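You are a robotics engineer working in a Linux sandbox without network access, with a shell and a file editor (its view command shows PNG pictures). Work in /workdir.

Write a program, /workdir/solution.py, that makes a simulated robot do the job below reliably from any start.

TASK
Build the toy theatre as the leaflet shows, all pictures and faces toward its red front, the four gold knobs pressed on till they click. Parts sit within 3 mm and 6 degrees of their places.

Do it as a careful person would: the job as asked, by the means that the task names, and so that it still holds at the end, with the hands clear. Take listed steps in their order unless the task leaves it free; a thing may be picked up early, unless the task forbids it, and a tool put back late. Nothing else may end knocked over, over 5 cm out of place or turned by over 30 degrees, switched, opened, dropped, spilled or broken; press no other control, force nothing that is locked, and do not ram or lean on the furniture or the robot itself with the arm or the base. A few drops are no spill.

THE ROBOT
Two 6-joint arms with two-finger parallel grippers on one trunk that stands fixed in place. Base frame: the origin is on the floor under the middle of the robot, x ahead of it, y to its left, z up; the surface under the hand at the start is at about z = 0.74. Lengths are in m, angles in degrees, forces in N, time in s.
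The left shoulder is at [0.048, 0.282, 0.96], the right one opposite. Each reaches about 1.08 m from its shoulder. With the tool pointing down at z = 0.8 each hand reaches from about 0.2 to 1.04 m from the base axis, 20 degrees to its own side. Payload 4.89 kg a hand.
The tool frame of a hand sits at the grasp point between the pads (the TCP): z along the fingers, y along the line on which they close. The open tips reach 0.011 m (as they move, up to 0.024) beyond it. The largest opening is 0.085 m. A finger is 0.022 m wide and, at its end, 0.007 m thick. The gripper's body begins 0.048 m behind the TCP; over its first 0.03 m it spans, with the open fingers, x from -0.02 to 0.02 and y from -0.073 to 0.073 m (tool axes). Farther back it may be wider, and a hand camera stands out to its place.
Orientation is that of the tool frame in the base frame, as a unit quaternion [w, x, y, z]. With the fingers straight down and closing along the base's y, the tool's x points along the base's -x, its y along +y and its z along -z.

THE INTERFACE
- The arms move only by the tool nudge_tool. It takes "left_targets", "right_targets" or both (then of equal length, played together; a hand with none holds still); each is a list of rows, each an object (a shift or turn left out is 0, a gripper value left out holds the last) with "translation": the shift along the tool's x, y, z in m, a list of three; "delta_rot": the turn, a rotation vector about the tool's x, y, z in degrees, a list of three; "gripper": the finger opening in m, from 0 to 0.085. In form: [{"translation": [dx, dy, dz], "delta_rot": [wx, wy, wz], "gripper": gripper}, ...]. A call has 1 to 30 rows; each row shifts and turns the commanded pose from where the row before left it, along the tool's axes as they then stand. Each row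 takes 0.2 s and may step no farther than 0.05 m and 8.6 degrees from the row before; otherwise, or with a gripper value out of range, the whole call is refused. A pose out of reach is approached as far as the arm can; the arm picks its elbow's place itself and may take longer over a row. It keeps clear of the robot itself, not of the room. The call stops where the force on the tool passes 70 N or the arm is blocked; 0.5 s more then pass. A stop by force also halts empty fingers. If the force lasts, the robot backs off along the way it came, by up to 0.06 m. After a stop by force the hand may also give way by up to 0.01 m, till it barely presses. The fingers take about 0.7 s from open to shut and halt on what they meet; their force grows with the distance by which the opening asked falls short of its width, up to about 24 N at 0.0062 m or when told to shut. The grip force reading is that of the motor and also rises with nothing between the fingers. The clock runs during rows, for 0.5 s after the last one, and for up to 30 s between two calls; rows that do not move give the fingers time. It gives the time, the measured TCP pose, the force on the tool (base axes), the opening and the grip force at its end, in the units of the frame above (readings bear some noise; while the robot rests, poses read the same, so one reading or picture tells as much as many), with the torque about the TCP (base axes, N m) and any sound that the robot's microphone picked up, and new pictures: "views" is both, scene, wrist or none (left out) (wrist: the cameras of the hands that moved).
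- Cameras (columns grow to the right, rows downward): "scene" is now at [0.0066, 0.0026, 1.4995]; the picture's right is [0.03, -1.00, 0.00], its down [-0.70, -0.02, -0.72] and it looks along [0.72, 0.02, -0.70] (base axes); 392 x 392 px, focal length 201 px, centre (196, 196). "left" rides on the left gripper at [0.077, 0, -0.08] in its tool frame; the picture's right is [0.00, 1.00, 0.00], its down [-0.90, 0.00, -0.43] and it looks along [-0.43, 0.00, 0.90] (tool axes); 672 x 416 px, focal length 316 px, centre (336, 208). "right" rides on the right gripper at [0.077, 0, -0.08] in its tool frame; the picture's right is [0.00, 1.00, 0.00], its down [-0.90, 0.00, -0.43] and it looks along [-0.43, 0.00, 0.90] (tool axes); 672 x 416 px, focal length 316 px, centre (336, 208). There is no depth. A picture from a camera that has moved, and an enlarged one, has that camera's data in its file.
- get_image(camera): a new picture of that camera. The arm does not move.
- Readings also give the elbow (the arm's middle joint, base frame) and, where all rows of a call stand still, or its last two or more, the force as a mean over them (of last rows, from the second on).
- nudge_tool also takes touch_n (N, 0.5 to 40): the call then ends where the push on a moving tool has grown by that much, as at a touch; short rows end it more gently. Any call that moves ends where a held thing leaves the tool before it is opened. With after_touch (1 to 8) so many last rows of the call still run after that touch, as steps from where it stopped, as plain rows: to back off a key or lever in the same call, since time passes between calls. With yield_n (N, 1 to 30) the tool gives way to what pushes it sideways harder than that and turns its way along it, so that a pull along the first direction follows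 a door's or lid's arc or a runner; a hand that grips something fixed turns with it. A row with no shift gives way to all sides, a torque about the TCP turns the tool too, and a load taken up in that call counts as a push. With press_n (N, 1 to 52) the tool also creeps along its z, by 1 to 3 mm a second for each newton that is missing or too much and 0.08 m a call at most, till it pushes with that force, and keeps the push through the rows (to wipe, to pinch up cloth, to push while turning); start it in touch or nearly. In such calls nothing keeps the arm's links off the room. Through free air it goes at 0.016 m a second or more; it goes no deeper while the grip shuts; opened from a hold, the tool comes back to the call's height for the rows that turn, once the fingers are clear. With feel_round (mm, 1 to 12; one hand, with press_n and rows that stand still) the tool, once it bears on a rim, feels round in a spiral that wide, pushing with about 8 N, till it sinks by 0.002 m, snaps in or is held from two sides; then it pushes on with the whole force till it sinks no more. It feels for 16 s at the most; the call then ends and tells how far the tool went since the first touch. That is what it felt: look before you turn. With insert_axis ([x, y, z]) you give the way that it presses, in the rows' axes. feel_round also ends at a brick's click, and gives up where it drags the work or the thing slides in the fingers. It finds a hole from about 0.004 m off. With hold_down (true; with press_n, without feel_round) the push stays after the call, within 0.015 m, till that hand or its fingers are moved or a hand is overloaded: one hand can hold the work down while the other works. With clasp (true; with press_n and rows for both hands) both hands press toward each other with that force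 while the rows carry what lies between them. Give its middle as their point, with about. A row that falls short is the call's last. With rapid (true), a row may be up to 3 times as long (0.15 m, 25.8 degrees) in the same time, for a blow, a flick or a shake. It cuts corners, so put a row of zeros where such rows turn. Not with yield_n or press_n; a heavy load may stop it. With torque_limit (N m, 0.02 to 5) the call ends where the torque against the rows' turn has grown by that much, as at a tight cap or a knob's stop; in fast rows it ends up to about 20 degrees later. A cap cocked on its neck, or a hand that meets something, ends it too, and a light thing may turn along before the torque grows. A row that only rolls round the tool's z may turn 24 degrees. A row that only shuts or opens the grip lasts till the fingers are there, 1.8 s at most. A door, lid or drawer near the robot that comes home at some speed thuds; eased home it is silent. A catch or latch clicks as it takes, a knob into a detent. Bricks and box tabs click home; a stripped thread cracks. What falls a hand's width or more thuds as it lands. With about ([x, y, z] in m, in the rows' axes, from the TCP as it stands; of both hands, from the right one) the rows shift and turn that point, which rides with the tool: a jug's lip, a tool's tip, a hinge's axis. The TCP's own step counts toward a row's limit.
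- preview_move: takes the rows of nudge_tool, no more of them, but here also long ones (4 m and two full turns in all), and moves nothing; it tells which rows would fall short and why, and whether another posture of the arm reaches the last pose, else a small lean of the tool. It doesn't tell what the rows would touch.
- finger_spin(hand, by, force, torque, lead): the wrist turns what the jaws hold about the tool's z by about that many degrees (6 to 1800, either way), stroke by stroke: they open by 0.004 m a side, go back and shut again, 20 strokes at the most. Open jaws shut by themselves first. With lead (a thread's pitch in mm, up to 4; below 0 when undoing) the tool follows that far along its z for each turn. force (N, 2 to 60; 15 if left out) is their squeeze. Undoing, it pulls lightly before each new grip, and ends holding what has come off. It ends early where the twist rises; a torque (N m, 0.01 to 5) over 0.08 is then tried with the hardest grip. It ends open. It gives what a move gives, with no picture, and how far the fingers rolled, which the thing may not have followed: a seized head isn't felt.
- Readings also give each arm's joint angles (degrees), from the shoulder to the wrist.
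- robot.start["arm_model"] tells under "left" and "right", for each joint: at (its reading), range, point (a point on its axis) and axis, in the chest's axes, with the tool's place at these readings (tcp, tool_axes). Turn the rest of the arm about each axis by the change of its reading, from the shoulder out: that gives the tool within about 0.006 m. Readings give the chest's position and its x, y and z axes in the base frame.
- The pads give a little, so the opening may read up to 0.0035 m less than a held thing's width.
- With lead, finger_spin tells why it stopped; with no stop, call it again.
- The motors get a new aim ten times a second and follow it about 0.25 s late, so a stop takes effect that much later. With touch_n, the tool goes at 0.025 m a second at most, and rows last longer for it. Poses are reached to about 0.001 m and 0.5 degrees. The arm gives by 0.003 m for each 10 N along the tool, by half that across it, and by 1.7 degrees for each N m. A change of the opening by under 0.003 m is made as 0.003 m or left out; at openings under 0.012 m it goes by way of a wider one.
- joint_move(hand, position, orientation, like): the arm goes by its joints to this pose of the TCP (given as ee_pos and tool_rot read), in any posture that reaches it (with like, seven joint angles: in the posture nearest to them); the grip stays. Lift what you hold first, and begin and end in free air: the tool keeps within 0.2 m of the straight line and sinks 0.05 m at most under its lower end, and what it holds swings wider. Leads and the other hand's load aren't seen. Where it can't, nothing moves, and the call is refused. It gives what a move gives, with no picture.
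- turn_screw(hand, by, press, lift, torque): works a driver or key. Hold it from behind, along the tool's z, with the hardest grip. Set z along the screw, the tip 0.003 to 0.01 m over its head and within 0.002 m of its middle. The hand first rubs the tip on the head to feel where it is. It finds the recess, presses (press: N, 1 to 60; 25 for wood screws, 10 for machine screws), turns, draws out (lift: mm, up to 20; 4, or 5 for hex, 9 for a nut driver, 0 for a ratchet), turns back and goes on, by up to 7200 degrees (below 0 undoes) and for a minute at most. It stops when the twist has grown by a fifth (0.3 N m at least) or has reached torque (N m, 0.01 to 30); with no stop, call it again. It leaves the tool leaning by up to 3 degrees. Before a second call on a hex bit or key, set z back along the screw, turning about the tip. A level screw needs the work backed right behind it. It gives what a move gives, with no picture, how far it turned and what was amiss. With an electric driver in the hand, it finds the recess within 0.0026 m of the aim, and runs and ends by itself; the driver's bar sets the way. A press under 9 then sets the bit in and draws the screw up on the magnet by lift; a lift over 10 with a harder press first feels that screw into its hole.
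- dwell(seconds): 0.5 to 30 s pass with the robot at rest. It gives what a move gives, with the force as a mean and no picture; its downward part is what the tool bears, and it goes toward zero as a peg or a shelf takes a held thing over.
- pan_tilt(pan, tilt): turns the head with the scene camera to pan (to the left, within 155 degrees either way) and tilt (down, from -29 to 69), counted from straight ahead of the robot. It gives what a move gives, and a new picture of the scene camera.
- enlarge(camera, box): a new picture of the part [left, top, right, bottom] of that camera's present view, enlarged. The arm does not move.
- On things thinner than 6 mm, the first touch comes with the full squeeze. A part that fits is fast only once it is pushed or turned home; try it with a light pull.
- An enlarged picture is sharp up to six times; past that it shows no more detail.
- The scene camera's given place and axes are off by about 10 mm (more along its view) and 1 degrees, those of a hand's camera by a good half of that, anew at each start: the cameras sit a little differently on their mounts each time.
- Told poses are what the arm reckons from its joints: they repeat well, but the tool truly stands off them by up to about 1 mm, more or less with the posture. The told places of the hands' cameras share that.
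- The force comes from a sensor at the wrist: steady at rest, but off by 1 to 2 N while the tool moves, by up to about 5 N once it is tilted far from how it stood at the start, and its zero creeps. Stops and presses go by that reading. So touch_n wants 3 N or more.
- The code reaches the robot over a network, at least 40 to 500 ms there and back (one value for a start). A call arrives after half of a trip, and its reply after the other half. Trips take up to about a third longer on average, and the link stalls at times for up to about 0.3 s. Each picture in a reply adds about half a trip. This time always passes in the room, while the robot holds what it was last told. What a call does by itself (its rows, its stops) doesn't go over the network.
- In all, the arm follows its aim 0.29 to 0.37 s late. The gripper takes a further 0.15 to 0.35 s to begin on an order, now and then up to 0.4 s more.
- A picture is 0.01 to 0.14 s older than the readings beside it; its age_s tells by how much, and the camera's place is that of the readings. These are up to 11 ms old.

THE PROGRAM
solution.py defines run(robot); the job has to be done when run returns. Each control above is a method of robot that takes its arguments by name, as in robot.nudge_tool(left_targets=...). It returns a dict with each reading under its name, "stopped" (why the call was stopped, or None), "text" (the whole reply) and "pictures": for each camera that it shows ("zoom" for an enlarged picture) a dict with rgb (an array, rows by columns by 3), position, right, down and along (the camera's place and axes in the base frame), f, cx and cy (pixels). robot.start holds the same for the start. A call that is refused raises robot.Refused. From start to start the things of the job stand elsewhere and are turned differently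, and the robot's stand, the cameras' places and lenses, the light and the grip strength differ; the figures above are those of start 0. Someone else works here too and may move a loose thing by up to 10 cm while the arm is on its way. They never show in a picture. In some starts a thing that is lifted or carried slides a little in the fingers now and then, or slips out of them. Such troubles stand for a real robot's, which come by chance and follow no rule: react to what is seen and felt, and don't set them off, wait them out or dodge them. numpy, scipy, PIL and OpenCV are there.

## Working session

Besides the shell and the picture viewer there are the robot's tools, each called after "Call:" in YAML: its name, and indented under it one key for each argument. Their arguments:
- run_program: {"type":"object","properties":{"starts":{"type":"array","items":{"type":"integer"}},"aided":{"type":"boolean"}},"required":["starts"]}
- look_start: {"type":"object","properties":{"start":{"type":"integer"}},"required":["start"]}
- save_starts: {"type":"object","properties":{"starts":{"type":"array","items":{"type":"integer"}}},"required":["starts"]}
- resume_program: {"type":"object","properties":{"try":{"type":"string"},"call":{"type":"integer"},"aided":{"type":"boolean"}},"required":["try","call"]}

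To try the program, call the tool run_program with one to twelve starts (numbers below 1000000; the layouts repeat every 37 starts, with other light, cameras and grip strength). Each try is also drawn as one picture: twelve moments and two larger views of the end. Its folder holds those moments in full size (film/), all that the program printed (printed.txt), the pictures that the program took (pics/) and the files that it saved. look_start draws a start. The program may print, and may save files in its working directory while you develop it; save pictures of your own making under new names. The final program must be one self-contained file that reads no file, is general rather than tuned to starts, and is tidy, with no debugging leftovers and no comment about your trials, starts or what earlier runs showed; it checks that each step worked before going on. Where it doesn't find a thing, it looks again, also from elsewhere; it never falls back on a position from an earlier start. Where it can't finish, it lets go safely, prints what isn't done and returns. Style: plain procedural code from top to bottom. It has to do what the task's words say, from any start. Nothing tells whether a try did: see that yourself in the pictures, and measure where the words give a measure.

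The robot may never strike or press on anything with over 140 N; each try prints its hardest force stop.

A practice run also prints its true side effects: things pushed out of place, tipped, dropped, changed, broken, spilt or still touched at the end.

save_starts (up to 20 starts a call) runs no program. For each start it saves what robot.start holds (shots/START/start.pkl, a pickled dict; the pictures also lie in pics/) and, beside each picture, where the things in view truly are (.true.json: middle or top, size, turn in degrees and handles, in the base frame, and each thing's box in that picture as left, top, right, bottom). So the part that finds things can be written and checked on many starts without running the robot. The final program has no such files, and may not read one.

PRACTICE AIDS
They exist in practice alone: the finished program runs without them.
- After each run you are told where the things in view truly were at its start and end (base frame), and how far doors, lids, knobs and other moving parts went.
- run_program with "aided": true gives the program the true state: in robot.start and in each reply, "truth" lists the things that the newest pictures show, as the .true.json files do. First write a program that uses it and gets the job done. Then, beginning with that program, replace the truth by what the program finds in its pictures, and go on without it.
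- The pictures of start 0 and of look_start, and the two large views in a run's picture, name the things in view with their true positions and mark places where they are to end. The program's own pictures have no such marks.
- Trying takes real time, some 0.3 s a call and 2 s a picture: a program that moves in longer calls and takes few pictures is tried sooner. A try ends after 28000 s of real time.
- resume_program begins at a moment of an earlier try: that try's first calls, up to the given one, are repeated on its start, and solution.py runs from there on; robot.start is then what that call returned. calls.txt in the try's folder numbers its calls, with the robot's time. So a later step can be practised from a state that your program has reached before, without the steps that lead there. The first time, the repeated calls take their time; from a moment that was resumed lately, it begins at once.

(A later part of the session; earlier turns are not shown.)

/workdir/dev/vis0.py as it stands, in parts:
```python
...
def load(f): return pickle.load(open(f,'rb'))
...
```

Call:
run_program:
  starts: [0,1,2,3,6,7,9,12,13,14,16,18]
  aided: true

```text
start 0: the program ran to its end; ended at 56 s after 36 calls; force stops 0; side effects: none; picture: runs/013_start0/film.png
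truly, at the start (base frame, m): theatre stage middle [0.707, 0.018, 0.758], turned -96.0 degrees; toadstool flat middle [0.638, 0.339, 0.774], turned -96.0 degrees; hill flat middle [0.702, 0.332, 0.773], turned -96.0 degrees; fir tree flat middle [0.775, 0.375, 0.801], turned -96.0 degrees; apple tree flat middle [0.764, 0.275, 0.8], turned -96.0 degrees; castle backdrop middle [0.844, 0.317, 0.808], turned -96.0 degrees; curtain flat middle [0.786, -0.221, 0.812], turned -81.0 degrees; curtain flat middle [0.801, -0.32, 0.812], turned -81.0 degrees; peg doll middle [0.628, -0.38, 0.767], turned -161.0 degrees; peg doll middle [0.634, -0.206, 0.772], turned -160.0 degrees; peg doll middle [0.87, -0.342, 0.766], turned -72.0 degrees; theatre post middle [0.7, -0.209, 0.827], turned -81.0 degrees; theatre post middle [0.707, -0.258, 0.827], turned -81.0 degrees; theatre post middle [0.715, -0.308, 0.827], turned -81.0 degrees; theatre post middle [0.723, -0.357, 0.827], turned -81.0 degrees; star gable middle [0.562, 0.0, 0.766], turned -79.0 degrees
truly, at the end (base frame, m): theatre stage middle [0.707, 0.018, 0.758], turned -96.0 degrees; toadstool flat middle [0.638, 0.339, 0.774], turned -96.0 degrees; hill flat middle [0.702, 0.332, 0.773], turned -96.0 degrees; fir tree flat middle [0.775, 0.375, 0.801], turned -96.0 degrees; apple tree flat middle [0.764, 0.275, 0.8], turned -96.0 degrees; castle backdrop middle [0.844, 0.317, 0.808], turned -96.0 degrees; curtain flat middle [0.786, -0.221, 0.812], turned -81.0 degrees; curtain flat middle [0.801, -0.32, 0.812], turned -81.0 degrees; peg doll middle [0.628, -0.38, 0.767], turned -161.0 degrees; peg doll middle [0.634, -0.206, 0.772], turned -160.0 degrees; peg doll middle [0.87, -0.342, 0.766], turned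 -72.0 degrees; theatre post middle [0.7, -0.209, 0.827], turned -81.0 degrees; theatre post middle [0.707, -0.258, 0.827], turned -81.0 degrees; theatre post middle [0.715, -0.308, 0.827], turned -81.0 degrees; theatre post middle [0.723, -0.357, 0.827], turned -81.0 degrees; star gable middle [0.562, 0.0, 0.766], turned -79.0 degrees

start 1: the program ran to its end; ended at 64 s after 36 calls; force stops 0; side effects: none; picture: runs/013_start1/film.png
truly, at the start (base frame, m): theatre stage middle [0.799, 0.01, 0.758], turned 0.0 degrees; toadstool flat middle [0.7, 0.307, 0.774], turned -96.0 degrees; hill flat middle [0.765, 0.3, 0.773], turned -96.0 degrees; fir tree flat middle [0.837, 0.342, 0.801], turned -96.0 degrees; apple tree flat middle [0.826, 0.243, 0.8], turned -96.0 degrees; castle backdrop middle [0.906, 0.284, 0.808], turned -96.0 degrees; curtain flat middle [0.845, -0.276, 0.812], turned -94.0 degrees; curtain flat middle [0.837, -0.375, 0.812], turned -94.0 degrees; peg doll middle [0.827, -0.15, 0.767], turned -96.0 degrees; peg doll middle [0.679, -0.246, 0.772], turned -67.0 degrees; peg doll middle [0.728, -0.107, 0.766], turned 38.0 degrees; theatre post middle [0.763, -0.245, 0.827], turned -94.0 degrees; theatre post middle [0.76, -0.295, 0.827], turned -94.0 degrees; theatre post middle [0.756, -0.344, 0.827], turned -94.0 degrees; theatre post middle [0.752, -0.394, 0.827], turned -94.0 degrees; star gable middle [0.585, -0.017, 0.766], turned -94.0 degrees
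truly, at the end (base frame, m): theatre stage middle [0.799, 0.01, 0.758], turned 0.0 degrees; hill flat middle [0.765, 0.3, 0.773], turned -96.0 degrees; fir tree flat middle [0.837, 0.342, 0.801], turned -96.0 degrees; apple tree flat middle [0.826, 0.243, 0.8], turned -96.0 degrees; castle backdrop middle [0.906, 0.284, 0.808], turned -96.0 degrees; curtain flat middle [0.845, -0.276, 0.812], turned -94.0 degrees; curtain flat middle [0.837, -0.375, 0.812], turned -94.0 degrees; peg doll middle [0.827, -0.15, 0.767], turned -96.0 degrees; peg doll middle [0.679, -0.246, 0.772], turned -67.0 degrees; peg doll middle [0.728, -0.107, 0.766], turned 38.0 degrees; theatre post middle [0.763, -0.245, 0.827], turned -94.0 degrees; theatre post middle [0.76, -0.295, 0.827], turned -94.0 degrees; theatre post middle [0.756, -0.344, 0.827], turned -94.0 degrees; theatre post middle [0.752, -0.394, 0.827], turned -94.0 degrees; star gable middle [0.585, -0.017, 0.766], turned -94.0 degrees; back bar middle [0.613, -0.326, 0.745], turned -93.0 degrees

start 2: the program ran to its end; ended at 68 s after 36 calls; force stops 0; side effects: none; picture: runs/013_start2/film.png
truly, at the start (base frame, m): theatre stage middle [0.893, 0.047, 0.758], turned 94.0 degrees; toadstool flat middle [0.768, 0.33, 0.774], turned -97.0 degrees; hill flat middle [0.833, 0.322, 0.773], turned -97.0 degrees; fir tree flat middle [0.906, 0.364, 0.801], turned -97.0 degrees; apple tree flat middle [0.893, 0.264, 0.8], turned -97.0 degrees; castle backdrop middle [0.974, 0.305, 0.808], turned -97.0 degrees; curtain flat middle [1.001, -0.232, 0.812], turned -95.0 degrees; curtain flat middle [0.993, -0.332, 0.812], turned -95.0 degrees; peg doll middle [0.763, -0.276, 0.767],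 turned -8.0 degrees; peg doll middle [0.829, -0.33, 0.772], turned 101.0 degrees; peg doll middle [0.906, -0.136, 0.766], turned -29.0 degrees; theatre post middle [0.92, -0.2, 0.827], turned -95.0 degrees; theatre post middle [0.916, -0.25, 0.827], turned -95.0 degrees; theatre post middle [0.912, -0.3, 0.827], turned -95.0 degrees; theatre post middle [0.907, -0.35, 0.827], turned -95.0 degrees; star gable middle [0.718, -0.017, 0.766], turned 65.0 degrees
truly, at the end (base frame, m): theatre stage middle [0.893, 0.047, 0.758], turned 94.0 degrees; toadstool flat middle [0.768, 0.33, 0.774], turned -97.0 degrees; hill flat middle [0.833, 0.322, 0.773], turned -97.0 degrees; fir tree flat middle [0.906, 0.364, 0.801], turned -97.0 degrees; apple tree flat middle [0.893, 0.264, 0.8], turned -97.0 degrees; castle backdrop middle [0.974, 0.305, 0.808], turned -97.0 degrees; curtain flat middle [1.001, -0.232, 0.812], turned -95.0 degrees; curtain flat middle [0.993, -0.332, 0.812], turned -95.0 degrees; peg doll middle [0.763, -0.276, 0.767], turned -8.0 degrees; peg doll middle [0.829, -0.33, 0.772], turned 101.0 degrees; peg doll middle [0.906, -0.136, 0.766], turned -29.0 degrees; theatre post middle [0.92, -0.2, 0.827], turned -95.0 degrees; theatre post middle [0.916, -0.25, 0.827], turned -95.0 degrees; theatre post middle [0.912, -0.3, 0.827], turned -95.0 degrees; theatre post middle [0.907, -0.35, 0.827], turned -95.0 degrees; star gable middle [0.718, -0.017, 0.766], turned 65.0 degrees

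start 3: the program ran to its end; ended at 59 s after 36 calls; force stops 0; side effects: none; picture: runs/013_start3/film.png
truly, at the start (base frame, m): theatre stage middle [0.835, -0.005, 0.758], turned 177.0 degrees; toadstool flat middle [0.743, 0.333, 0.774], turned -87.0 degrees; hill flat middle [0.808, 0.336, 0.773], turned -87.0 degrees; fir tree flat middle [0.873, 0.389, 0.801], turned -87.0 degrees; apple tree flat middle [0.878, 0.289, 0.8], turned -87.0 degrees; castle backdrop middle [0.95, 0.343, 0.808], turned -87.0 degrees; curtain flat middle [0.92, -0.207, 0.812], turned -85.0 degrees; curtain flat middle [0.929, -0.306, 0.812], turned -85.0 degrees; peg doll middle [0.722, -0.454, 0.767], turned -111.0 degrees; peg doll middle [0.788, -0.414, 0.772], turned 52.0 degrees; peg doll middle [0.884, -0.427, 0.766], turned 63.0 degrees; theatre post middle [0.835, -0.189, 0.827], turned -85.0 degrees; theatre post middle [0.839, -0.239, 0.827], turned -85.0 degrees; theatre post middle [0.844, -0.289, 0.827], turned -85.0 degrees; theatre post middle [0.848, -0.339, 0.827], turned -85.0 degrees; star gable middle [0.653, 0.019, 0.766], turned -99.0 degrees
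truly, at the end (base frame, m): theatre stage middle [0.835, -0.005, 0.758], turned 177.0 degrees; hill flat middle [0.808, 0.336, 0.773], turned -87.0 degrees; fir tree flat middle [0.873, 0.389, 0.801], turned -87.0 degrees; apple tree flat middle [0.878, 0.289, 0.8], turned -87.0 degrees; castle backdrop middle [0.95, 0.343, 0.808], turned -87.0 degrees; curtain flat middle [0.92, -0.207, 0.812], turned -85.0 degrees; curtain flat middle [0.929, -0.306, 0.812], turned -85.0 degrees; peg doll middle [0.722, -0.454, 0.767], turned -111.0 degrees; peg doll middle [0.788, -0.414, 0.772], turned 52.0 degrees; peg doll middle [0.884, -0.427, 0.766], turned 63.0 degrees; theatre post middle [0.835, -0.189, 0.827], turned -85.0 degrees; theatre post middle [0.839, -0.239, 0.827], turned -85.0 degrees; theatre post middle [0.844, -0.289, 0.827], turned -85.0 degrees; theatre post middle [0.848, -0.339, 0.827], turned -85.0 degrees; star gable middle [0.653, 0.019, 0.766], turned -99.0 degrees; back bar middle [0.671, -0.272, 0.745], turned -109.0 degrees

start 6: the program ran to its end; ended at 58 s after 36 calls; force stops 0; side effects: none; picture: runs/013_start6/film.png
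truly, at the start (base frame, m): theatre stage middle [0.552, 0.009, 0.758], turned -83.0 degrees; toadstool flat middle [0.431, 0.343, 0.774], turned -97.0 degrees; hill flat middle [0.496, 0.335, 0.773], turned -97.0 degrees; fir tree flat middle [0.569, 0.376, 0.801], turned -97.0 degrees; apple tree flat middle [0.556, 0.277, 0.8], turned -97.0 degrees; castle backdrop middle [0.637, 0.317, 0.808], turned -97.0 degrees; curtain flat middle [0.558, -0.232, 0.812], turned -90.0 degrees; curtain flat middle [0.559, -0.332, 0.812], turned -90.0 degrees; peg doll middle [0.765, -0.346, 0.767], turned -17.0 degrees; peg doll middle [0.351, -0.437, 0.772], turned -32.0 degrees; peg doll middle [0.373, -0.29, 0.766], turned -48.0 degrees; theatre post middle [0.475, -0.208, 0.827], turned -90.0 degrees; theatre post middle [0.475, -0.258, 0.827], turned -90.0 degrees; theatre post middle [0.475, -0.308, 0.827], turned -90.0 degrees; theatre post middle [0.476, -0.358, 0.827], turned -90.0 degrees; star gable middle [0.386, 0.032, 0.766], turned -91.0 degrees
truly, at the end (base frame, m): theatre stage middle [0.552, 0.009, 0.758], turned -83.0 degrees; toadstool flat middle [0.431, 0.343, 0.774], turned -97.0 degrees; hill flat middle [0.496, 0.335, 0.773], turned -97.0 degrees; fir tree flat middle [0.569, 0.376, 0.801], turned -97.0 degrees; apple tree flat middle [0.556, 0.277, 0.8], turned -97.0 degrees; castle backdrop middle [0.637, 0.317, 0.808], turned -97.0 degrees; curtain flat middle [0.558, -0.232, 0.812], turned -90.0 degrees; curtain flat middle [0.559, -0.332, 0.812], turned -90.0 degrees; peg doll middle [0.765, -0.346, 0.767], turned -17.0 degrees; peg doll middle [0.351, -0.437, 0.772], turned -32.0 degrees; peg doll middle [0.373, -0.29, 0.766], turned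 -48.0 degrees; theatre post middle [0.475, -0.208, 0.827], turned -90.0 degrees; theatre post middle [0.475, -0.258, 0.827], turned -90.0 degrees; theatre post middle [0.475, -0.308, 0.827], turned -90.0 degrees; theatre post middle [0.476, -0.358, 0.827], turned -90.0 degrees; star gable middle [0.386, 0.032, 0.766], turned -91.0 degrees

start 7: the program ran to its end; ended at 61 s after 36 calls; force stops 0; side effects: none; picture: runs/013_start7/film.png
truly, at the start (base frame, m): theatre stage middle [0.894, 0.034, 0.758], turned 102.0 degrees; toadstool flat middle [0.788, 0.31, 0.774], turned -93.0 degrees; hill flat middle [0.853, 0.307, 0.773], turned -93.0 degrees; fir tree flat middle [0.923, 0.354, 0.801], turned -93.0 degrees; apple tree flat middle [0.918, 0.254, 0.8], turned -93.0 degrees; castle backdrop middle [0.995, 0.301, 0.808], turned -93.0 degrees; curtain flat middle [0.962, -0.252, 0.812], turned -110.0 degrees; curtain flat middle [0.927, -0.346, 0.812], turned -110.0 degrees; peg doll middle [0.715, -0.244, 0.767], turned -161.0 degrees; peg doll middle [0.857, -0.433, 0.766], turned 94.0 degrees; theatre post middle [0.893, -0.2, 0.827], turned -110.0 degrees; theatre post middle [0.875, -0.247, 0.827], turned -110.0 degrees; theatre post middle [0.858, -0.294, 0.827], turned -110.0 degrees; theatre post middle [0.84, -0.34, 0.827], turned -110.0 degrees; star gable middle [0.707, 0.042, 0.766], turned -103.0 degrees; back bar middle [0.763, -0.306, 0.745], turned -90.0 degrees
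truly, at the end (base frame, m): theatre stage middle [0.894, 0.034, 0.758], turned 102.0 degrees; hill flat middle [0.853, 0.307, 0.773], turned -93.0 degrees; fir tree flat middle [0.923, 0.354, 0.801], turned -93.0 degrees; apple tree flat middle [0.918, 0.254, 0.8], turned -93.0 degrees; castle backdrop middle [0.995, 0.301, 0.808], turned -93.0 degrees; curtain flat middle [0.962, -0.252, 0.812], turned -110.0 degrees; curtain flat middle [0.927, -0.346, 0.812], turned -110.0 degrees; peg doll middle [1.075, -0.244, 0.772], turned -135.0 degrees; peg doll middle [0.857, -0.433, 0.766], turned 94.0 degrees; theatre post middle [0.893, -0.2, 0.827], turned -110.0 degrees; theatre post middle [0.875, -0.247, 0.827], turned -110.0 degrees; theatre post middle [0.858, -0.294, 0.827], turned -110.0 degrees; theatre post middle [0.84, -0.34, 0.827], turned -110.0 degrees; star gable middle [0.707, 0.042, 0.766], turned -103.0 degrees; back bar middle [0.763, -0.306, 0.745], turned -90.0 degrees; post knob middle [0.664, 0.253, 0.75], turned -2.0 degrees

start 9: the program ran to its end; ended at 61 s after 36 calls; force stops 0; side effects: none; picture: runs/013_start9/film.png
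truly, at the start (base frame, m): theatre stage middle [0.569, 0.022, 0.758], turned -111.0 degrees; toadstool flat middle [0.426, 0.37, 0.774], turned -107.0 degrees; hill flat middle [0.488, 0.352, 0.773], turned -107.0 degrees; fir tree flat middle [0.567, 0.38, 0.801], turned -107.0 degrees; apple tree flat middle [0.538, 0.284, 0.8], turned -107.0 degrees; castle backdrop middle [0.624, 0.311, 0.808], turned -107.0 degrees; curtain flat middle [0.565, -0.236, 0.812], turned -69.0 degrees; curtain flat middle [0.601, -0.329, 0.812], turned -69.0 degrees; peg doll middle [0.783, -0.297, 0.767], turned 19.0 degrees; peg doll middle [0.414, -0.005, 0.772], turned 166.0 degrees; peg doll middle [0.335, -0.266, 0.766], turned 75.0 degrees; theatre post middle [0.479, -0.242, 0.827], turned -69.0 degrees; theatre post middle [0.497, -0.289, 0.827], turned -69.0 degrees; theatre post middle [0.515, -0.336, 0.827], turned -69.0 degrees; theatre post middle [0.533, -0.382, 0.827], turned -69.0 degrees; star gable middle [0.351, 0.015, 0.766], turned -96.0 degrees
truly, at the end (base frame, m): theatre stage middle [0.569, 0.022, 0.758], turned -111.0 degrees; hill flat middle [0.488, 0.352, 0.773], turned -107.0 degrees; fir tree flat middle [0.567, 0.38, 0.801], turned -107.0 degrees; apple tree flat middle [0.538, 0.284, 0.8], turned -107.0 degrees; castle backdrop middle [0.624, 0.311, 0.808], turned -107.0 degrees; curtain flat middle [0.565, -0.236, 0.812], turned -69.0 degrees; curtain flat middle [0.601, -0.329, 0.812], turned -69.0 degrees; peg doll middle [0.783, -0.297, 0.767], turned 19.0 degrees; peg doll middle [0.414, -0.005, 0.772], turned 166.0 degrees; peg doll middle [0.335, -0.266, 0.766], turned 75.0 degrees; theatre post middle [0.479, -0.242, 0.827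], turned -69.0 degrees; theatre post middle [0.497, -0.289, 0.827], turned -69.0 degrees; theatre post middle [0.515, -0.336, 0.827], turned -69.0 degrees; theatre post middle [0.533, -0.382, 0.827], turned -69.0 degrees; star gable middle [0.351, 0.015, 0.766], turned -96.0 degrees; back bar middle [0.399, -0.257, 0.745], turned -82.0 degrees

start 12: the program ran to its end; ended at 62 s after 36 calls; force stops 0; side effects: none; picture: runs/013_start12/film.png
truly, at the start (base frame, m): theatre stage middle [0.853, 0.015, 0.758], turned -121.0 degrees; toadstool flat middle [0.722, 0.338, 0.774], turned -96.0 degrees; hill flat middle [0.787, 0.331, 0.773], turned -96.0 degrees; fir tree flat middle [0.86, 0.373, 0.801], turned -96.0 degrees; apple tree flat middle [0.848, 0.274, 0.8], turned -96.0 degrees; castle backdrop middle [0.928, 0.315, 0.808], turned -96.0 degrees; curtain flat middle [0.927, -0.217, 0.812], turned -84.0 degrees; curtain flat middle [0.938, -0.316, 0.812], turned -84.0 degrees; peg doll middle [1.051, -0.287, 0.767], turned -174.0 degrees; peg doll middle [0.623, -0.087, 0.772], turned -166.0 degrees; peg doll middle [0.749, -0.353, 0.766], turned 114.0 degrees; theatre post middle [0.841, -0.201, 0.827], turned -84.0 degrees; theatre post middle [0.847, -0.251, 0.827], turned -84.0 degrees; theatre post middle [0.852, -0.3, 0.827], turned -84.0 degrees; theatre post middle [0.857, -0.35, 0.827], turned -84.0 degrees; star gable middle [0.671, 0.047, 0.766], turned -92.0 degrees
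truly, at the end (base frame, m): theatre stage middle [0.853, 0.015, 0.758], turned -121.0 degrees; hill flat middle [0.787, 0.331, 0.773], turned -96.0 degrees; fir tree flat middle [0.86, 0.373, 0.801], turned -96.0 degrees; apple tree flat middle [0.848, 0.274, 0.8], turned -96.0 degrees; castle backdrop middle [0.928, 0.315, 0.808], turned -96.0 degrees; curtain flat middle [0.927, -0.217, 0.812], turned -84.0 degrees; curtain flat middle [0.938, -0.316, 0.812], turned -84.0 degrees; peg doll middle [1.051, -0.287, 0.767], turned -174.0 degrees; peg doll middle [0.623, -0.087, 0.772], turned -166.0 degrees; peg doll middle [0.749, -0.353, 0.766], turned 114.0 degrees; theatre post middle [0.841, -0.201, 0.827], turned -84.0 degrees; theatre post middle [0.847, -0.251, 0.827], turned -84.0 degrees; theatre post middle [0.852, -0.3, 0.827], turned -84.0 degrees; theatre post middle [0.857, -0.35, 0.827], turned -84.0 degrees; star gable middle [0.671, 0.047, 0.766], turned -92.0 degrees; back bar middle [0.661, -0.285, 0.745], turned 98.0 degrees

start 13: the program ran to its end; ended at 69 s after 36 calls; force stops 0; side effects: none; picture: runs/013_start13/film.png
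truly, at the start (base frame, m): theatre stage middle [0.787, -0.027, 0.758], turned 4.0 degrees; toadstool flat middle [0.678, 0.251, 0.774], turned -84.0 degrees; hill flat middle [0.743, 0.258, 0.773], turned -84.0 degrees; fir tree flat middle [0.805, 0.315, 0.801], turned -84.0 degrees; apple tree flat middle [0.815, 0.216, 0.8], turned -84.0 degrees; castle backdrop middle [0.884, 0.273, 0.808], turned -84.0 degrees; curtain flat middle [0.844, -0.216, 0.812], turned -77.0 degrees; curtain flat middle [0.867, -0.313, 0.812], turned -77.0 degrees; peg doll middle [0.583, -0.29, 0.767], turned 75.0 degrees; peg doll middle [0.736, -0.47, 0.772], turned -121.0 degrees; peg doll middle [0.686, -0.493, 0.766], turned -11.0 degrees; theatre post middle [0.757, -0.211, 0.827], turned -77.0 degrees; theatre post middle [0.769, -0.26, 0.827], turned -77.0 degrees; theatre post middle [0.78, -0.308, 0.827], turned -77.0 degrees; theatre post middle [0.792, -0.357, 0.827], turned -77.0 degrees; star gable middle [0.601, -0.033, 0.766], turned -89.0 degrees
truly, at the end (base frame, m): theatre stage middle [0.787, -0.027, 0.758], turned 4.0 degrees; toadstool flat middle [0.678, 0.251, 0.774], turned -84.0 degrees; hill flat middle [0.743, 0.258, 0.773], turned -84.0 degrees; fir tree flat middle [0.805, 0.315, 0.801], turned -84.0 degrees; apple tree flat middle [0.815, 0.216, 0.8], turned -84.0 degrees; castle backdrop middle [0.884, 0.273, 0.808], turned -84.0 degrees; curtain flat middle [0.844, -0.216, 0.812], turned -77.0 degrees; curtain flat middle [0.867, -0.313, 0.812], turned -77.0 degrees; peg doll middle [0.583, -0.29, 0.767], turned 75.0 degrees; peg doll middle [0.736, -0.47, 0.772], turned -121.0 degrees; peg doll middle [0.686, -0.493, 0.766], turned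 -11.0 degrees; theatre post middle [0.757, -0.211, 0.827], turned -77.0 degrees; theatre post middle [0.769, -0.26, 0.827], turned -77.0 degrees; theatre post middle [0.78, -0.308, 0.827], turned -77.0 degrees; theatre post middle [0.792, -0.357, 0.827], turned -77.0 degrees; star gable middle [0.601, -0.033, 0.766], turned -89.0 degrees

start 14: the program ran to its end; ended at 59 s after 36 calls; force stops 0; side effects: none; picture: runs/013_start14/film.png
truly, at the start (base frame, m): theatre stage middle [0.778, -0.087, 0.758], turned -92.0 degrees; toadstool flat middle [0.696, 0.191, 0.774], turned -83.0 degrees; hill flat middle [0.761, 0.199, 0.773], turned -83.0 degrees; fir tree flat middle [0.822, 0.257, 0.801], turned -83.0 degrees; apple tree flat middle [0.834, 0.157, 0.8], turned -83.0 degrees; castle backdrop middle [0.902, 0.216, 0.808], turned -83.0 degrees; curtain flat middle [0.839, -0.351, 0.812], turned -64.0 degrees; curtain flat middle [0.883, -0.441, 0.812], turned -64.0 degrees; peg doll middle [0.96, -0.089, 0.767], turned 55.0 degrees; peg doll middle [0.682, -0.304, 0.772], turned -166.0 degrees; peg doll middle [0.656, -0.092, 0.766], turned 119.0 degrees; theatre post middle [0.753, -0.366, 0.827], turned -64.0 degrees; theatre post middle [0.775, -0.411, 0.827], turned -64.0 degrees; theatre post middle [0.797, -0.455, 0.827], turned -64.0 degrees; theatre post middle [0.819, -0.5, 0.827], turned -64.0 degrees; star gable middle [0.605, -0.038, 0.766], turned -93.0 degrees
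truly, at the end (base frame, m): theatre stage middle [0.778, -0.087, 0.758], turned -92.0 degrees; toadstool flat middle [0.696, 0.191, 0.774], turned -83.0 degrees; hill flat middle [0.761, 0.199, 0.773], turned -83.0 degrees; fir tree flat middle [0.822, 0.257, 0.801], turned -83.0 degrees; apple tree flat middle [0.834, 0.157, 0.8], turned -83.0 degrees; castle backdrop middle [0.902, 0.216, 0.808], turned -83.0 degrees; curtain flat middle [0.839, -0.351, 0.812], turned -64.0 degrees; curtain flat middle [0.883, -0.441, 0.812], turned -64.0 degrees; peg doll middle [0.96, -0.089, 0.767], turned 55.0 degrees; peg doll middle [0.682, -0.304, 0.772], turned -166.0 degrees; peg doll middle [0.656, -0.092, 0.766], turned 119.0 degrees; theatre post middle [0.753, -0.366, 0.827], turned -64.0 degrees; theatre post middle [0.775, -0.411, 0.827], turned -64.0 degrees; theatre post middle [0.797, -0.455, 0.827], turned -64.0 degrees; theatre post middle [0.819, -0.5, 0.827], turned -64.0 degrees; star gable middle [0.605, -0.038, 0.766], turned -93.0 degrees

start 16: the program ran to its end; ended at 65 s after 36 calls; force stops 0; side effects: none; picture: runs/013_start16/film.png
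truly, at the start (base frame, m): theatre stage middle [0.884, -0.049, 0.758], turned -4.0 degrees; toadstool flat middle [0.784, 0.291, 0.774], turned -103.0 degrees; hill flat middle [0.847, 0.276, 0.773], turned -103.0 degrees; fir tree flat middle [0.924, 0.309, 0.801], turned -103.0 degrees; apple tree flat middle [0.901, 0.212, 0.8], turned -103.0 degrees; castle backdrop middle [0.985, 0.243, 0.808], turned -103.0 degrees; curtain flat middle [0.989, -0.217, 0.812], turned -78.0 degrees; curtain flat middle [1.01, -0.315, 0.812], turned -78.0 degrees; peg doll middle [0.897, 0.071, 0.767], turned 95.0 degrees; peg doll middle [1.029, -0.444, 0.772], turned 109.0 degrees; peg doll middle [0.778, -0.18, 0.766], turned -40.0 degrees; theatre post middle [0.902, -0.211, 0.827], turned -78.0 degrees; theatre post middle [0.913, -0.26, 0.827], turned -78.0 degrees; theatre post middle [0.923, -0.308, 0.827], turned -78.0 degrees; theatre post middle [0.934, -0.357, 0.827], turned -78.0 degrees; star gable middle [0.689, -0.21, 0.766], turned 90.0 degrees
truly, at the end (base frame, m): theatre stage middle [0.884, -0.049, 0.758], turned -4.0 degrees; hill flat middle [0.847, 0.276, 0.773], turned -103.0 degrees; fir tree flat middle [0.924, 0.309, 0.801], turned -103.0 degrees; apple tree flat middle [0.901, 0.212, 0.8], turned -103.0 degrees; castle backdrop middle [0.985, 0.243, 0.808], turned -103.0 degrees; curtain flat middle [0.989, -0.217, 0.812], turned -78.0 degrees; curtain flat middle [1.01, -0.315, 0.812], turned -78.0 degrees; peg doll middle [0.897, 0.071, 0.767], turned 95.0 degrees; peg doll middle [1.029, -0.444, 0.772], turned 109.0 degrees; peg doll middle [0.778, -0.18, 0.766], turned -40.0 degrees; theatre post middle [0.902, -0.211, 0.827], turned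 -78.0 degrees; theatre post middle [0.913, -0.26, 0.827], turned -78.0 degrees; theatre post middle [0.923, -0.308, 0.827], turned -78.0 degrees; theatre post middle [0.934, -0.357, 0.827], turned -78.0 degrees; star gable middle [0.689, -0.21, 0.766], turned 90.0 degrees; back bar middle [0.782, -0.405, 0.745], turned -78.0 degrees

start 18: the program ran to its end; ended at 69 s after 36 calls; force stops 0; side effects: none; picture: runs/013_start18/film.png
truly, at the start (base frame, m): theatre stage middle [0.887, 0.024, 0.758], turned -180.0 degrees; toadstool flat middle [0.775, 0.326, 0.774], turned -87.0 degrees; hill flat middle [0.84, 0.329, 0.773], turned -87.0 degrees; fir tree flat middle [0.906, 0.382, 0.801], turned -87.0 degrees; apple tree flat middle [0.91, 0.282, 0.8], turned -87.0 degrees; castle backdrop middle [0.982, 0.335, 0.808], turned -87.0 degrees; curtain flat middle [0.954, -0.241, 0.812], turned -99.0 degrees; curtain flat middle [0.939, -0.34, 0.812], turned -99.0 degrees; peg doll middle [0.876, -0.43, 0.767], turned -88.0 degrees; peg doll middle [0.74, -0.156, 0.772], turned -85.0 degrees; peg doll middle [0.672, -0.157, 0.766], turned -24.0 degrees; theatre post middle [0.875, -0.204, 0.827], turned -99.0 degrees; theatre post middle [0.867, -0.253, 0.827], turned -99.0 degrees; theatre post middle [0.86, -0.303, 0.827], turned -99.0 degrees; theatre post middle [0.853, -0.352, 0.827], turned -99.0 degrees; star gable middle [0.72, 0.02, 0.766], turned -92.0 degrees
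truly, at the end (base frame, m): theatre stage middle [0.887, 0.024, 0.758], turned -180.0 degrees; hill flat middle [0.84, 0.329, 0.773], turned -87.0 degrees; fir tree flat middle [0.906, 0.382, 0.801], turned -87.0 degrees; apple tree flat middle [0.91, 0.282, 0.8], turned -87.0 degrees; castle backdrop middle [0.982, 0.335, 0.808], turned -87.0 degrees; curtain flat middle [0.954, -0.241, 0.812], turned -99.0 degrees; curtain flat middle [0.939, -0.34, 0.812], turned -99.0 degrees; peg doll middle [0.74, -0.156, 0.772], turned -85.0 degrees; peg doll middle [0.672, -0.157, 0.766], turned -24.0 degrees; theatre post middle [0.875, -0.204, 0.827], turned -99.0 degrees; theatre post middle [0.867, -0.253, 0.827], turned -99.0 degrees; theatre post middle [0.86, -0.303, 0.827], turned -99.0 degrees; theatre post middle [0.853, -0.352, 0.827], turned -99.0 degrees; star gable middle [0.72, 0.02, 0.766], turned -92.0 degrees; back bar middle [0.702, -0.354, 0.745], turned 94.0 degrees; post knob middle [0.767, 0.161, 0.75], turned -68.0 degrees
```

```bash
cd /workdir/runs; head -5 013*/printed.txt; cd ../dev; cat > t13.py <<'E'
import pickle,cv2,numpy as np,sys
d=pickle.load(open(sys.argv[1]+'/data.pkl','rb'))
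ims=[cv2.resize(v['image'],None,fx=.6,fy=.6,interpolation=cv2.INTER_AREA) for v in d['views']]
while len(ims)%4: ims.append(ims[0]*0)
cv2.imwrite('../pics/m.png',np.vstack([np.hstack(ims[i:i+4]) for i in range(0,len(ims),4)])[:,:,::-1])
E
python t13.py ../runs/013_start18
```

```text
==> 013_start0/printed.txt <==

==> 013_start1/printed.txt <==

==> 013_start12/printed.txt <==

==> 013_start13/printed.txt <==

==> 013_start14/printed.txt <==

==> 013_start16/printed.txt <==

==> 013_start18/printed.txt <==

==> 013_start2/printed.txt <==

==> 013_start3/printed.txt <==

==> 013_start6/printed.txt <==

==> 013_start7/printed.txt <==

==> 013_start9/printed.txt <==
```

View /workdir/pics/m.png

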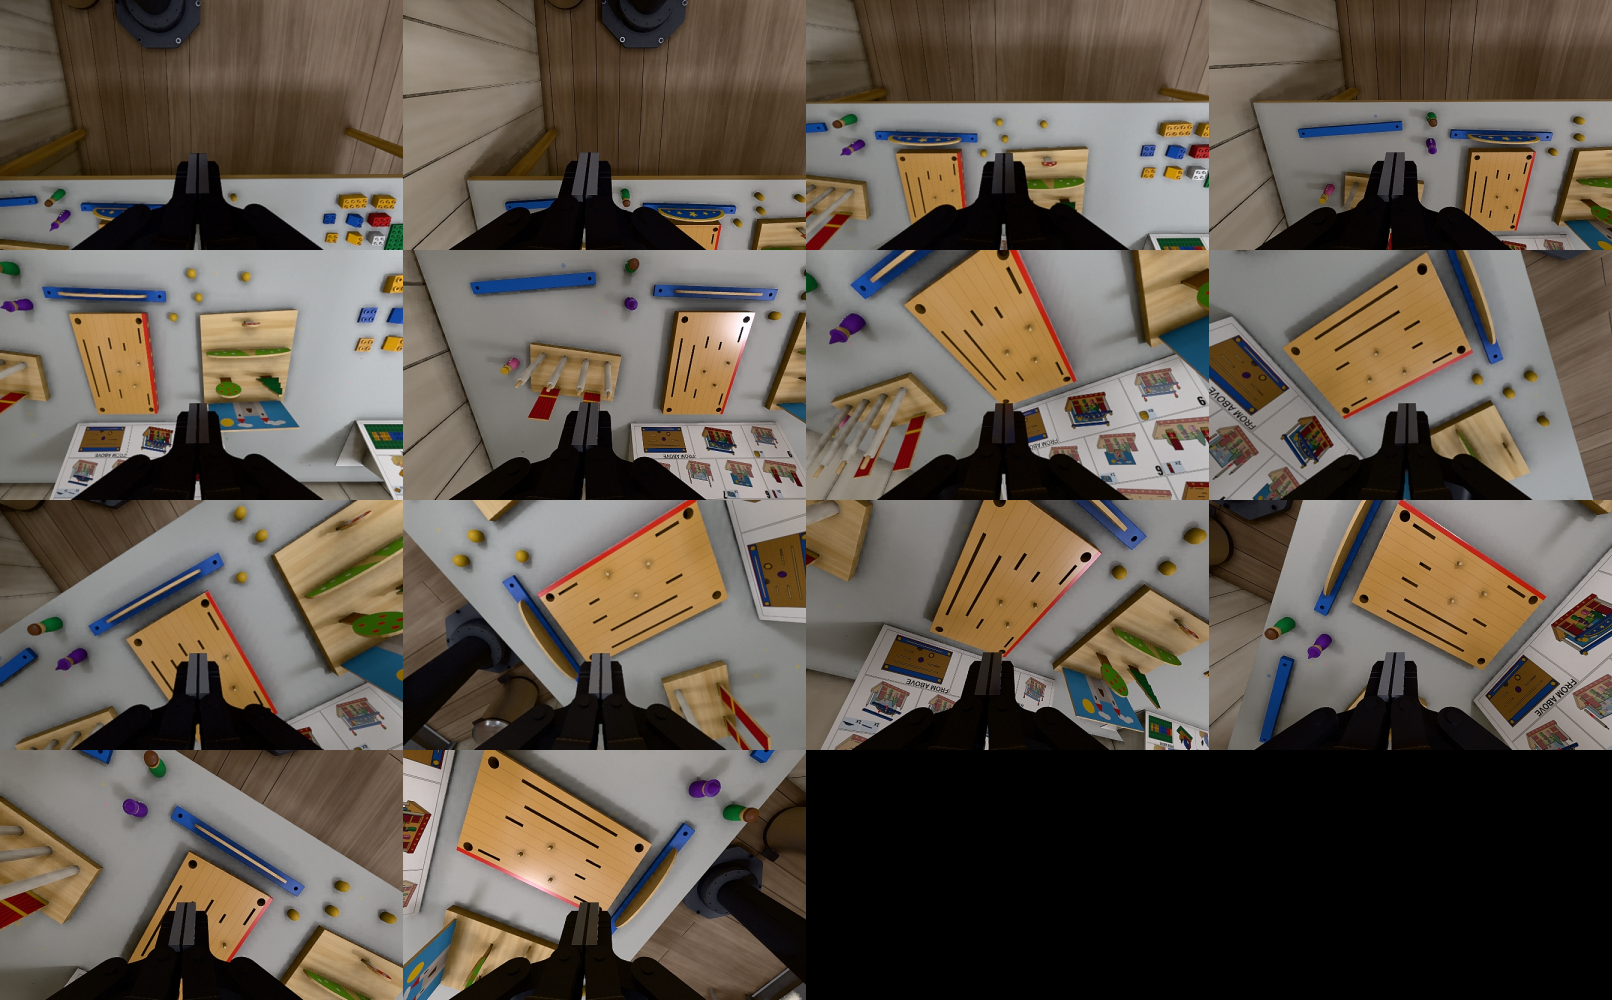

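```bash
cd /workdir; ls; wc -l src/*; cat src/a_shapes.py
```

```text
dev
pics
runs
shots
solution.py
src
start0
  204 src/a_shapes.py
  240 src/b_arm.py
   45 src/c_vision.py
  489 total
"""Builds the toy theatre of the leaflet with two arms and their hand cameras.

Every thing on the table is a set of convex solids with a pose. The same solids are used to find
the thing in pictures, to keep the hands clear of it and to check where it came to sit.
Shapes are given in mm, everything else is in m and degrees. A thing's x runs to the right as seen
from its front, its y to the back, its z up from its foot.
"""
import itertools
import math

import cv2
import numpy as np
from scipy.optimize import least_squares
from scipy.spatial import ConvexHull
from scipy.spatial.transform import Rotation

TABLE = 0.740
GREY, WOOD, RED, PINK, PURPLE, BLUE, GREEN, DARK = range(8)

things = {}
hands = {"left": {"side": 1}, "right": {"side": -1}}
link = {}
chance = np.random.default_rng(1)


# ---------------------------------------------------------------- poses

def shift(x=0.0, y=0.0, z=0.0):
    pose = np.eye(4)
    pose[:3, 3] = x, y, z
    return pose


def turn(x=0.0, y=0.0, z=0.0):
    pose = np.eye(4)
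    pose[:3, :3] = cv2.Rodrigues(np.radians([x, y, z], dtype=float))[0]
    return pose


def mm(x=0.0, y=0.0, z=0.0):
    return shift(x / 1000, y / 1000, z / 1000)


def inverse(pose):
    return np.linalg.inv(pose)


def carry(pose, points):
    return points @ pose[:3, :3].T + pose[:3, 3]


def rotation_of(pose):
    return Rotation.from_matrix(pose[:3, :3]).as_rotvec(degrees=True)


def heading(pose):
    return math.degrees(math.atan2(pose[1, 0], pose[0, 0]))


def tilt(pose):
    return math.degrees(math.acos(min(1.0, max(-1.0, pose[2, 2]))))


def wrap(degrees):
    return (degrees + 180) % 360 - 180


def length(vectors):
    return np.linalg.norm(vectors, axis=-1)


DOWN = turn(y=180)


# ---------------------------------------------------------------- shapes

def solid(corners, colour, front=None):
    """A convex solid: corners, face planes, face colours, and edges with their two faces."""
    corners = np.array(corners, float) / 1000
    hull = ConvexHull(corners)
    planes, face = np.unique(hull.equations.round(6) + 0.0, axis=0, return_inverse=True)
    face = face.ravel()
    edges = [(*np.delete(hull.simplices[i], k), face[i], face[j])
             for i, around in enumerate(hull.neighbors) for k, j in enumerate(around) if face[i] < face[j]]
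    colours = np.where(planes[:, 1] < -0.99, colour if front is None else front, colour)
    middle = (corners.min(0) + corners.max(0)) / 2
    return {"corners": corners, "planes": planes, "colours": colours, "edges": np.array(edges),
            "triangles": corners[hull.simplices], "middle": middle, "radius": length(corners - middle).max()}


def box(x, y, z, colour, front=None):
    return solid(list(itertools.product(x, y, z)), colour, front)


def lathe(profile, colour, x=0, y=0, sides=24):
    angles = np.arange(sides) * 2 * np.pi / sides
    return solid([(x + r * np.cos(a), y + r * np.sin(a), z) for r, z in profile for a in angles], colour)


def flat(outline, front):
    return solid([(side * x, y, z) for x, z in outline for side in (-1, 1) for y in (-2, 2)], WOOD, front)


def arc(wide, high, z, first=0, last=90, steps=7):
    angles = np.radians(np.linspace(first, last, steps))
    return list(zip(wide * np.cos(angles), z + high * np.sin(angles)))


def tab(half, top, front=WOOD):
    return flat([(half - 1.5, 0), (half, 1.5), (half, top)], front)


def doll(colour, *headwear):
    return [lathe([(11, 0), (12, 1), (12, 14), (9.3, 29), (6, 33)], colour),
            lathe(arc(9.3, 9.3, 41, -65, 75, 6), WOOD, sides=16), *headwear]


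def bar():
    return [box((-127, 127), (-11, 11), (0, 10), BLUE),
            *[lathe([(3.5, -0.05), (3.5, 10.05)], DARK, x, sides=12) for x in (-115, 115)]]


def shape(solids, spacing=0.004):
    """A thing's solids with a cloud of points over their surface."""
    cloud = []
    for a, b, c in np.concatenate([s["triangles"] for s in solids]):
        steps = int(max(length(b - a), length(c - a), length(c - b)) / spacing * 1.5) + 1
        u, v = np.array([(i, j) for i in range(steps + 1) for j in range(steps + 1 - i)]).T / steps
        cloud.append(a + u[:, None] * (b - a) + v[:, None] * (c - a))
    corners = np.concatenate([s["corners"] for s in solids])
    cloud = np.concatenate([corners, *cloud])
    cloud = cloud[np.unique((cloud / spacing).round(), axis=0, return_index=True)[1]]
    middle = (corners.min(0) + corners.max(0)) / 2
    return {"solids": solids, "cloud": cloud, "corners": corners, "middle": middle,
            "radius": length(corners - middle).max()}


STAGE_TOP, RACK_TOP, SOCKET, PEG = 26, 20, 14, 10
SLOTS = {"backdrop": (0, 66, 75), "hill": (0, 36, 60), "fir": (-66, 9, 13), "apple tree": (66, 9, 13),
         "toadstool": (58, -22, 9), "left curtain": (-83, -60, 17), "right curtain": (83, -60, 17)}
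PEGS = {"green doll": (18, -50), "wizard": (-4, 0), "queen": (-40, -33)}
HOLES = {"back left": (-115, 67), "back right": (115, 67), "front left": (-115, -63), "front right": (115, -63)}
IN_RACK = {"left rack": {"toadstool": (0, -105), "hill": (0, -40), "fir": (-50, 30), "apple tree": (50, 30),
                         "backdrop": (0, 105)},
           "right rack": {"curtain 1": (-50, 40), "curtain 2": (50, 40), "post 1": (-75, -40),
                          "post 2": (-25, -40), "post 3": (25, -40), "post 4": (75, -40)}}
INLAY = (STAGE_TOP - 1, STAGE_TOP + 0.05)

SHAPES = {
    "stage": shape([box((-130, 130), (-74, 80), (0, STAGE_TOP), WOOD),
                    box((-130, 130), (-80, -74), (0, STAGE_TOP), RED),
                    *[box((x - half - 0.3, x + half + 0.3), (y - 2.2, y + 2.2), INLAY, DARK)
                      for x, y, half in SLOTS.values()],
                    *[lathe([(7, z) for z in INLAY], DARK, x, y, 20) for x, y in HOLES.values()],
                    *[lathe([(3, STAGE_TOP), (3, STAGE_TOP + PEG - 1), (2, STAGE_TOP + PEG)], WOOD, x, y, 12)
                      for x, y in PEGS.values()]]),
    "left rack": shape([box((-105, 105), (-125, 125), (0, RACK_TOP), WOOD)]),
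    "right rack": shape([box((-105, 105), (-62, 62), (0, RACK_TOP), WOOD)]),
    "leaflet": shape([solid([(x, y, z) for x in (-210, 210) for y, z in ((0, 0), (150, 265), (195, 0))], GREY)], 0.01),
    "green doll": shape(doll(GREEN, lathe(arc(9.8, 9.8, 42.5, 10, 80, 4), WOOD, sides=16))),
    "wizard": shape(doll(PURPLE, lathe([(10.5, 45.5), (10.5, 47)], PURPLE),
                         lathe([(7.5, 47), (0.5, 64)], PURPLE, sides=16))),
    "queen": shape(doll(PINK, lathe([(7.5, 47), (8.5, 55)], WOOD, sides=16))),
    "toadstool": shape([tab(9, 35), flat(arc(19, 20, 35), RED)]),
    "hill": shape([tab(60, 14), flat([(95, 14), *arc(95, 28, 26, steps=9)], GREEN)]),
    "fir": shape([tab(13, 26), flat([(28, 26), (18, 54)], GREEN), flat([(22, 54), (12, 81)], GREEN),
                  flat([(16, 81), (0, 110)], GREEN)]),
    "apple tree": shape([tab(13, 45), flat(arc(28, 34, 74, -90, 90, 13), GREEN)]),
    "curtain": shape([tab(17, 14), flat([(20, 14), (20, 132)], RED)]),
    "backdrop": shape([tab(75, 14), flat([(95, 14), (95, 124)], BLUE)]),
    "post": shape([lathe([(6, 0), (7, 1), (7, 145)], GREY), lathe([(3, 145), (3, 161.5), (2, 163)], WOOD, sides=16)]),
    "back bar": shape(bar()),
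    "gable": shape([*bar(), flat(arc(88, 42, 10, steps=9), BLUE)]),
    "knob": shape([lathe([(9, 0), *arc(9, 7, 13, 0, 80, 5)], WOOD)]),
}


def kind_of(name):
    return name.rstrip("1234 ")


def shape_of(name):
    return SHAPES[kind_of(name)]


def pose_of(name):
    return things[name]["pose"]


def middle_of(name):
    return carry(pose_of(name), shape_of(name)["middle"])


def riders(name):
    """The thing and all that sits in or on it."""
    return [name, *[rider for other in things if things[other].get("on") == name for rider in riders(other)]]


def relocate(name, pose):
    change = pose @ inverse(pose_of(name))
    for rider in riders(name):
        things[rider]["pose"] = change @ pose_of(rider)
```

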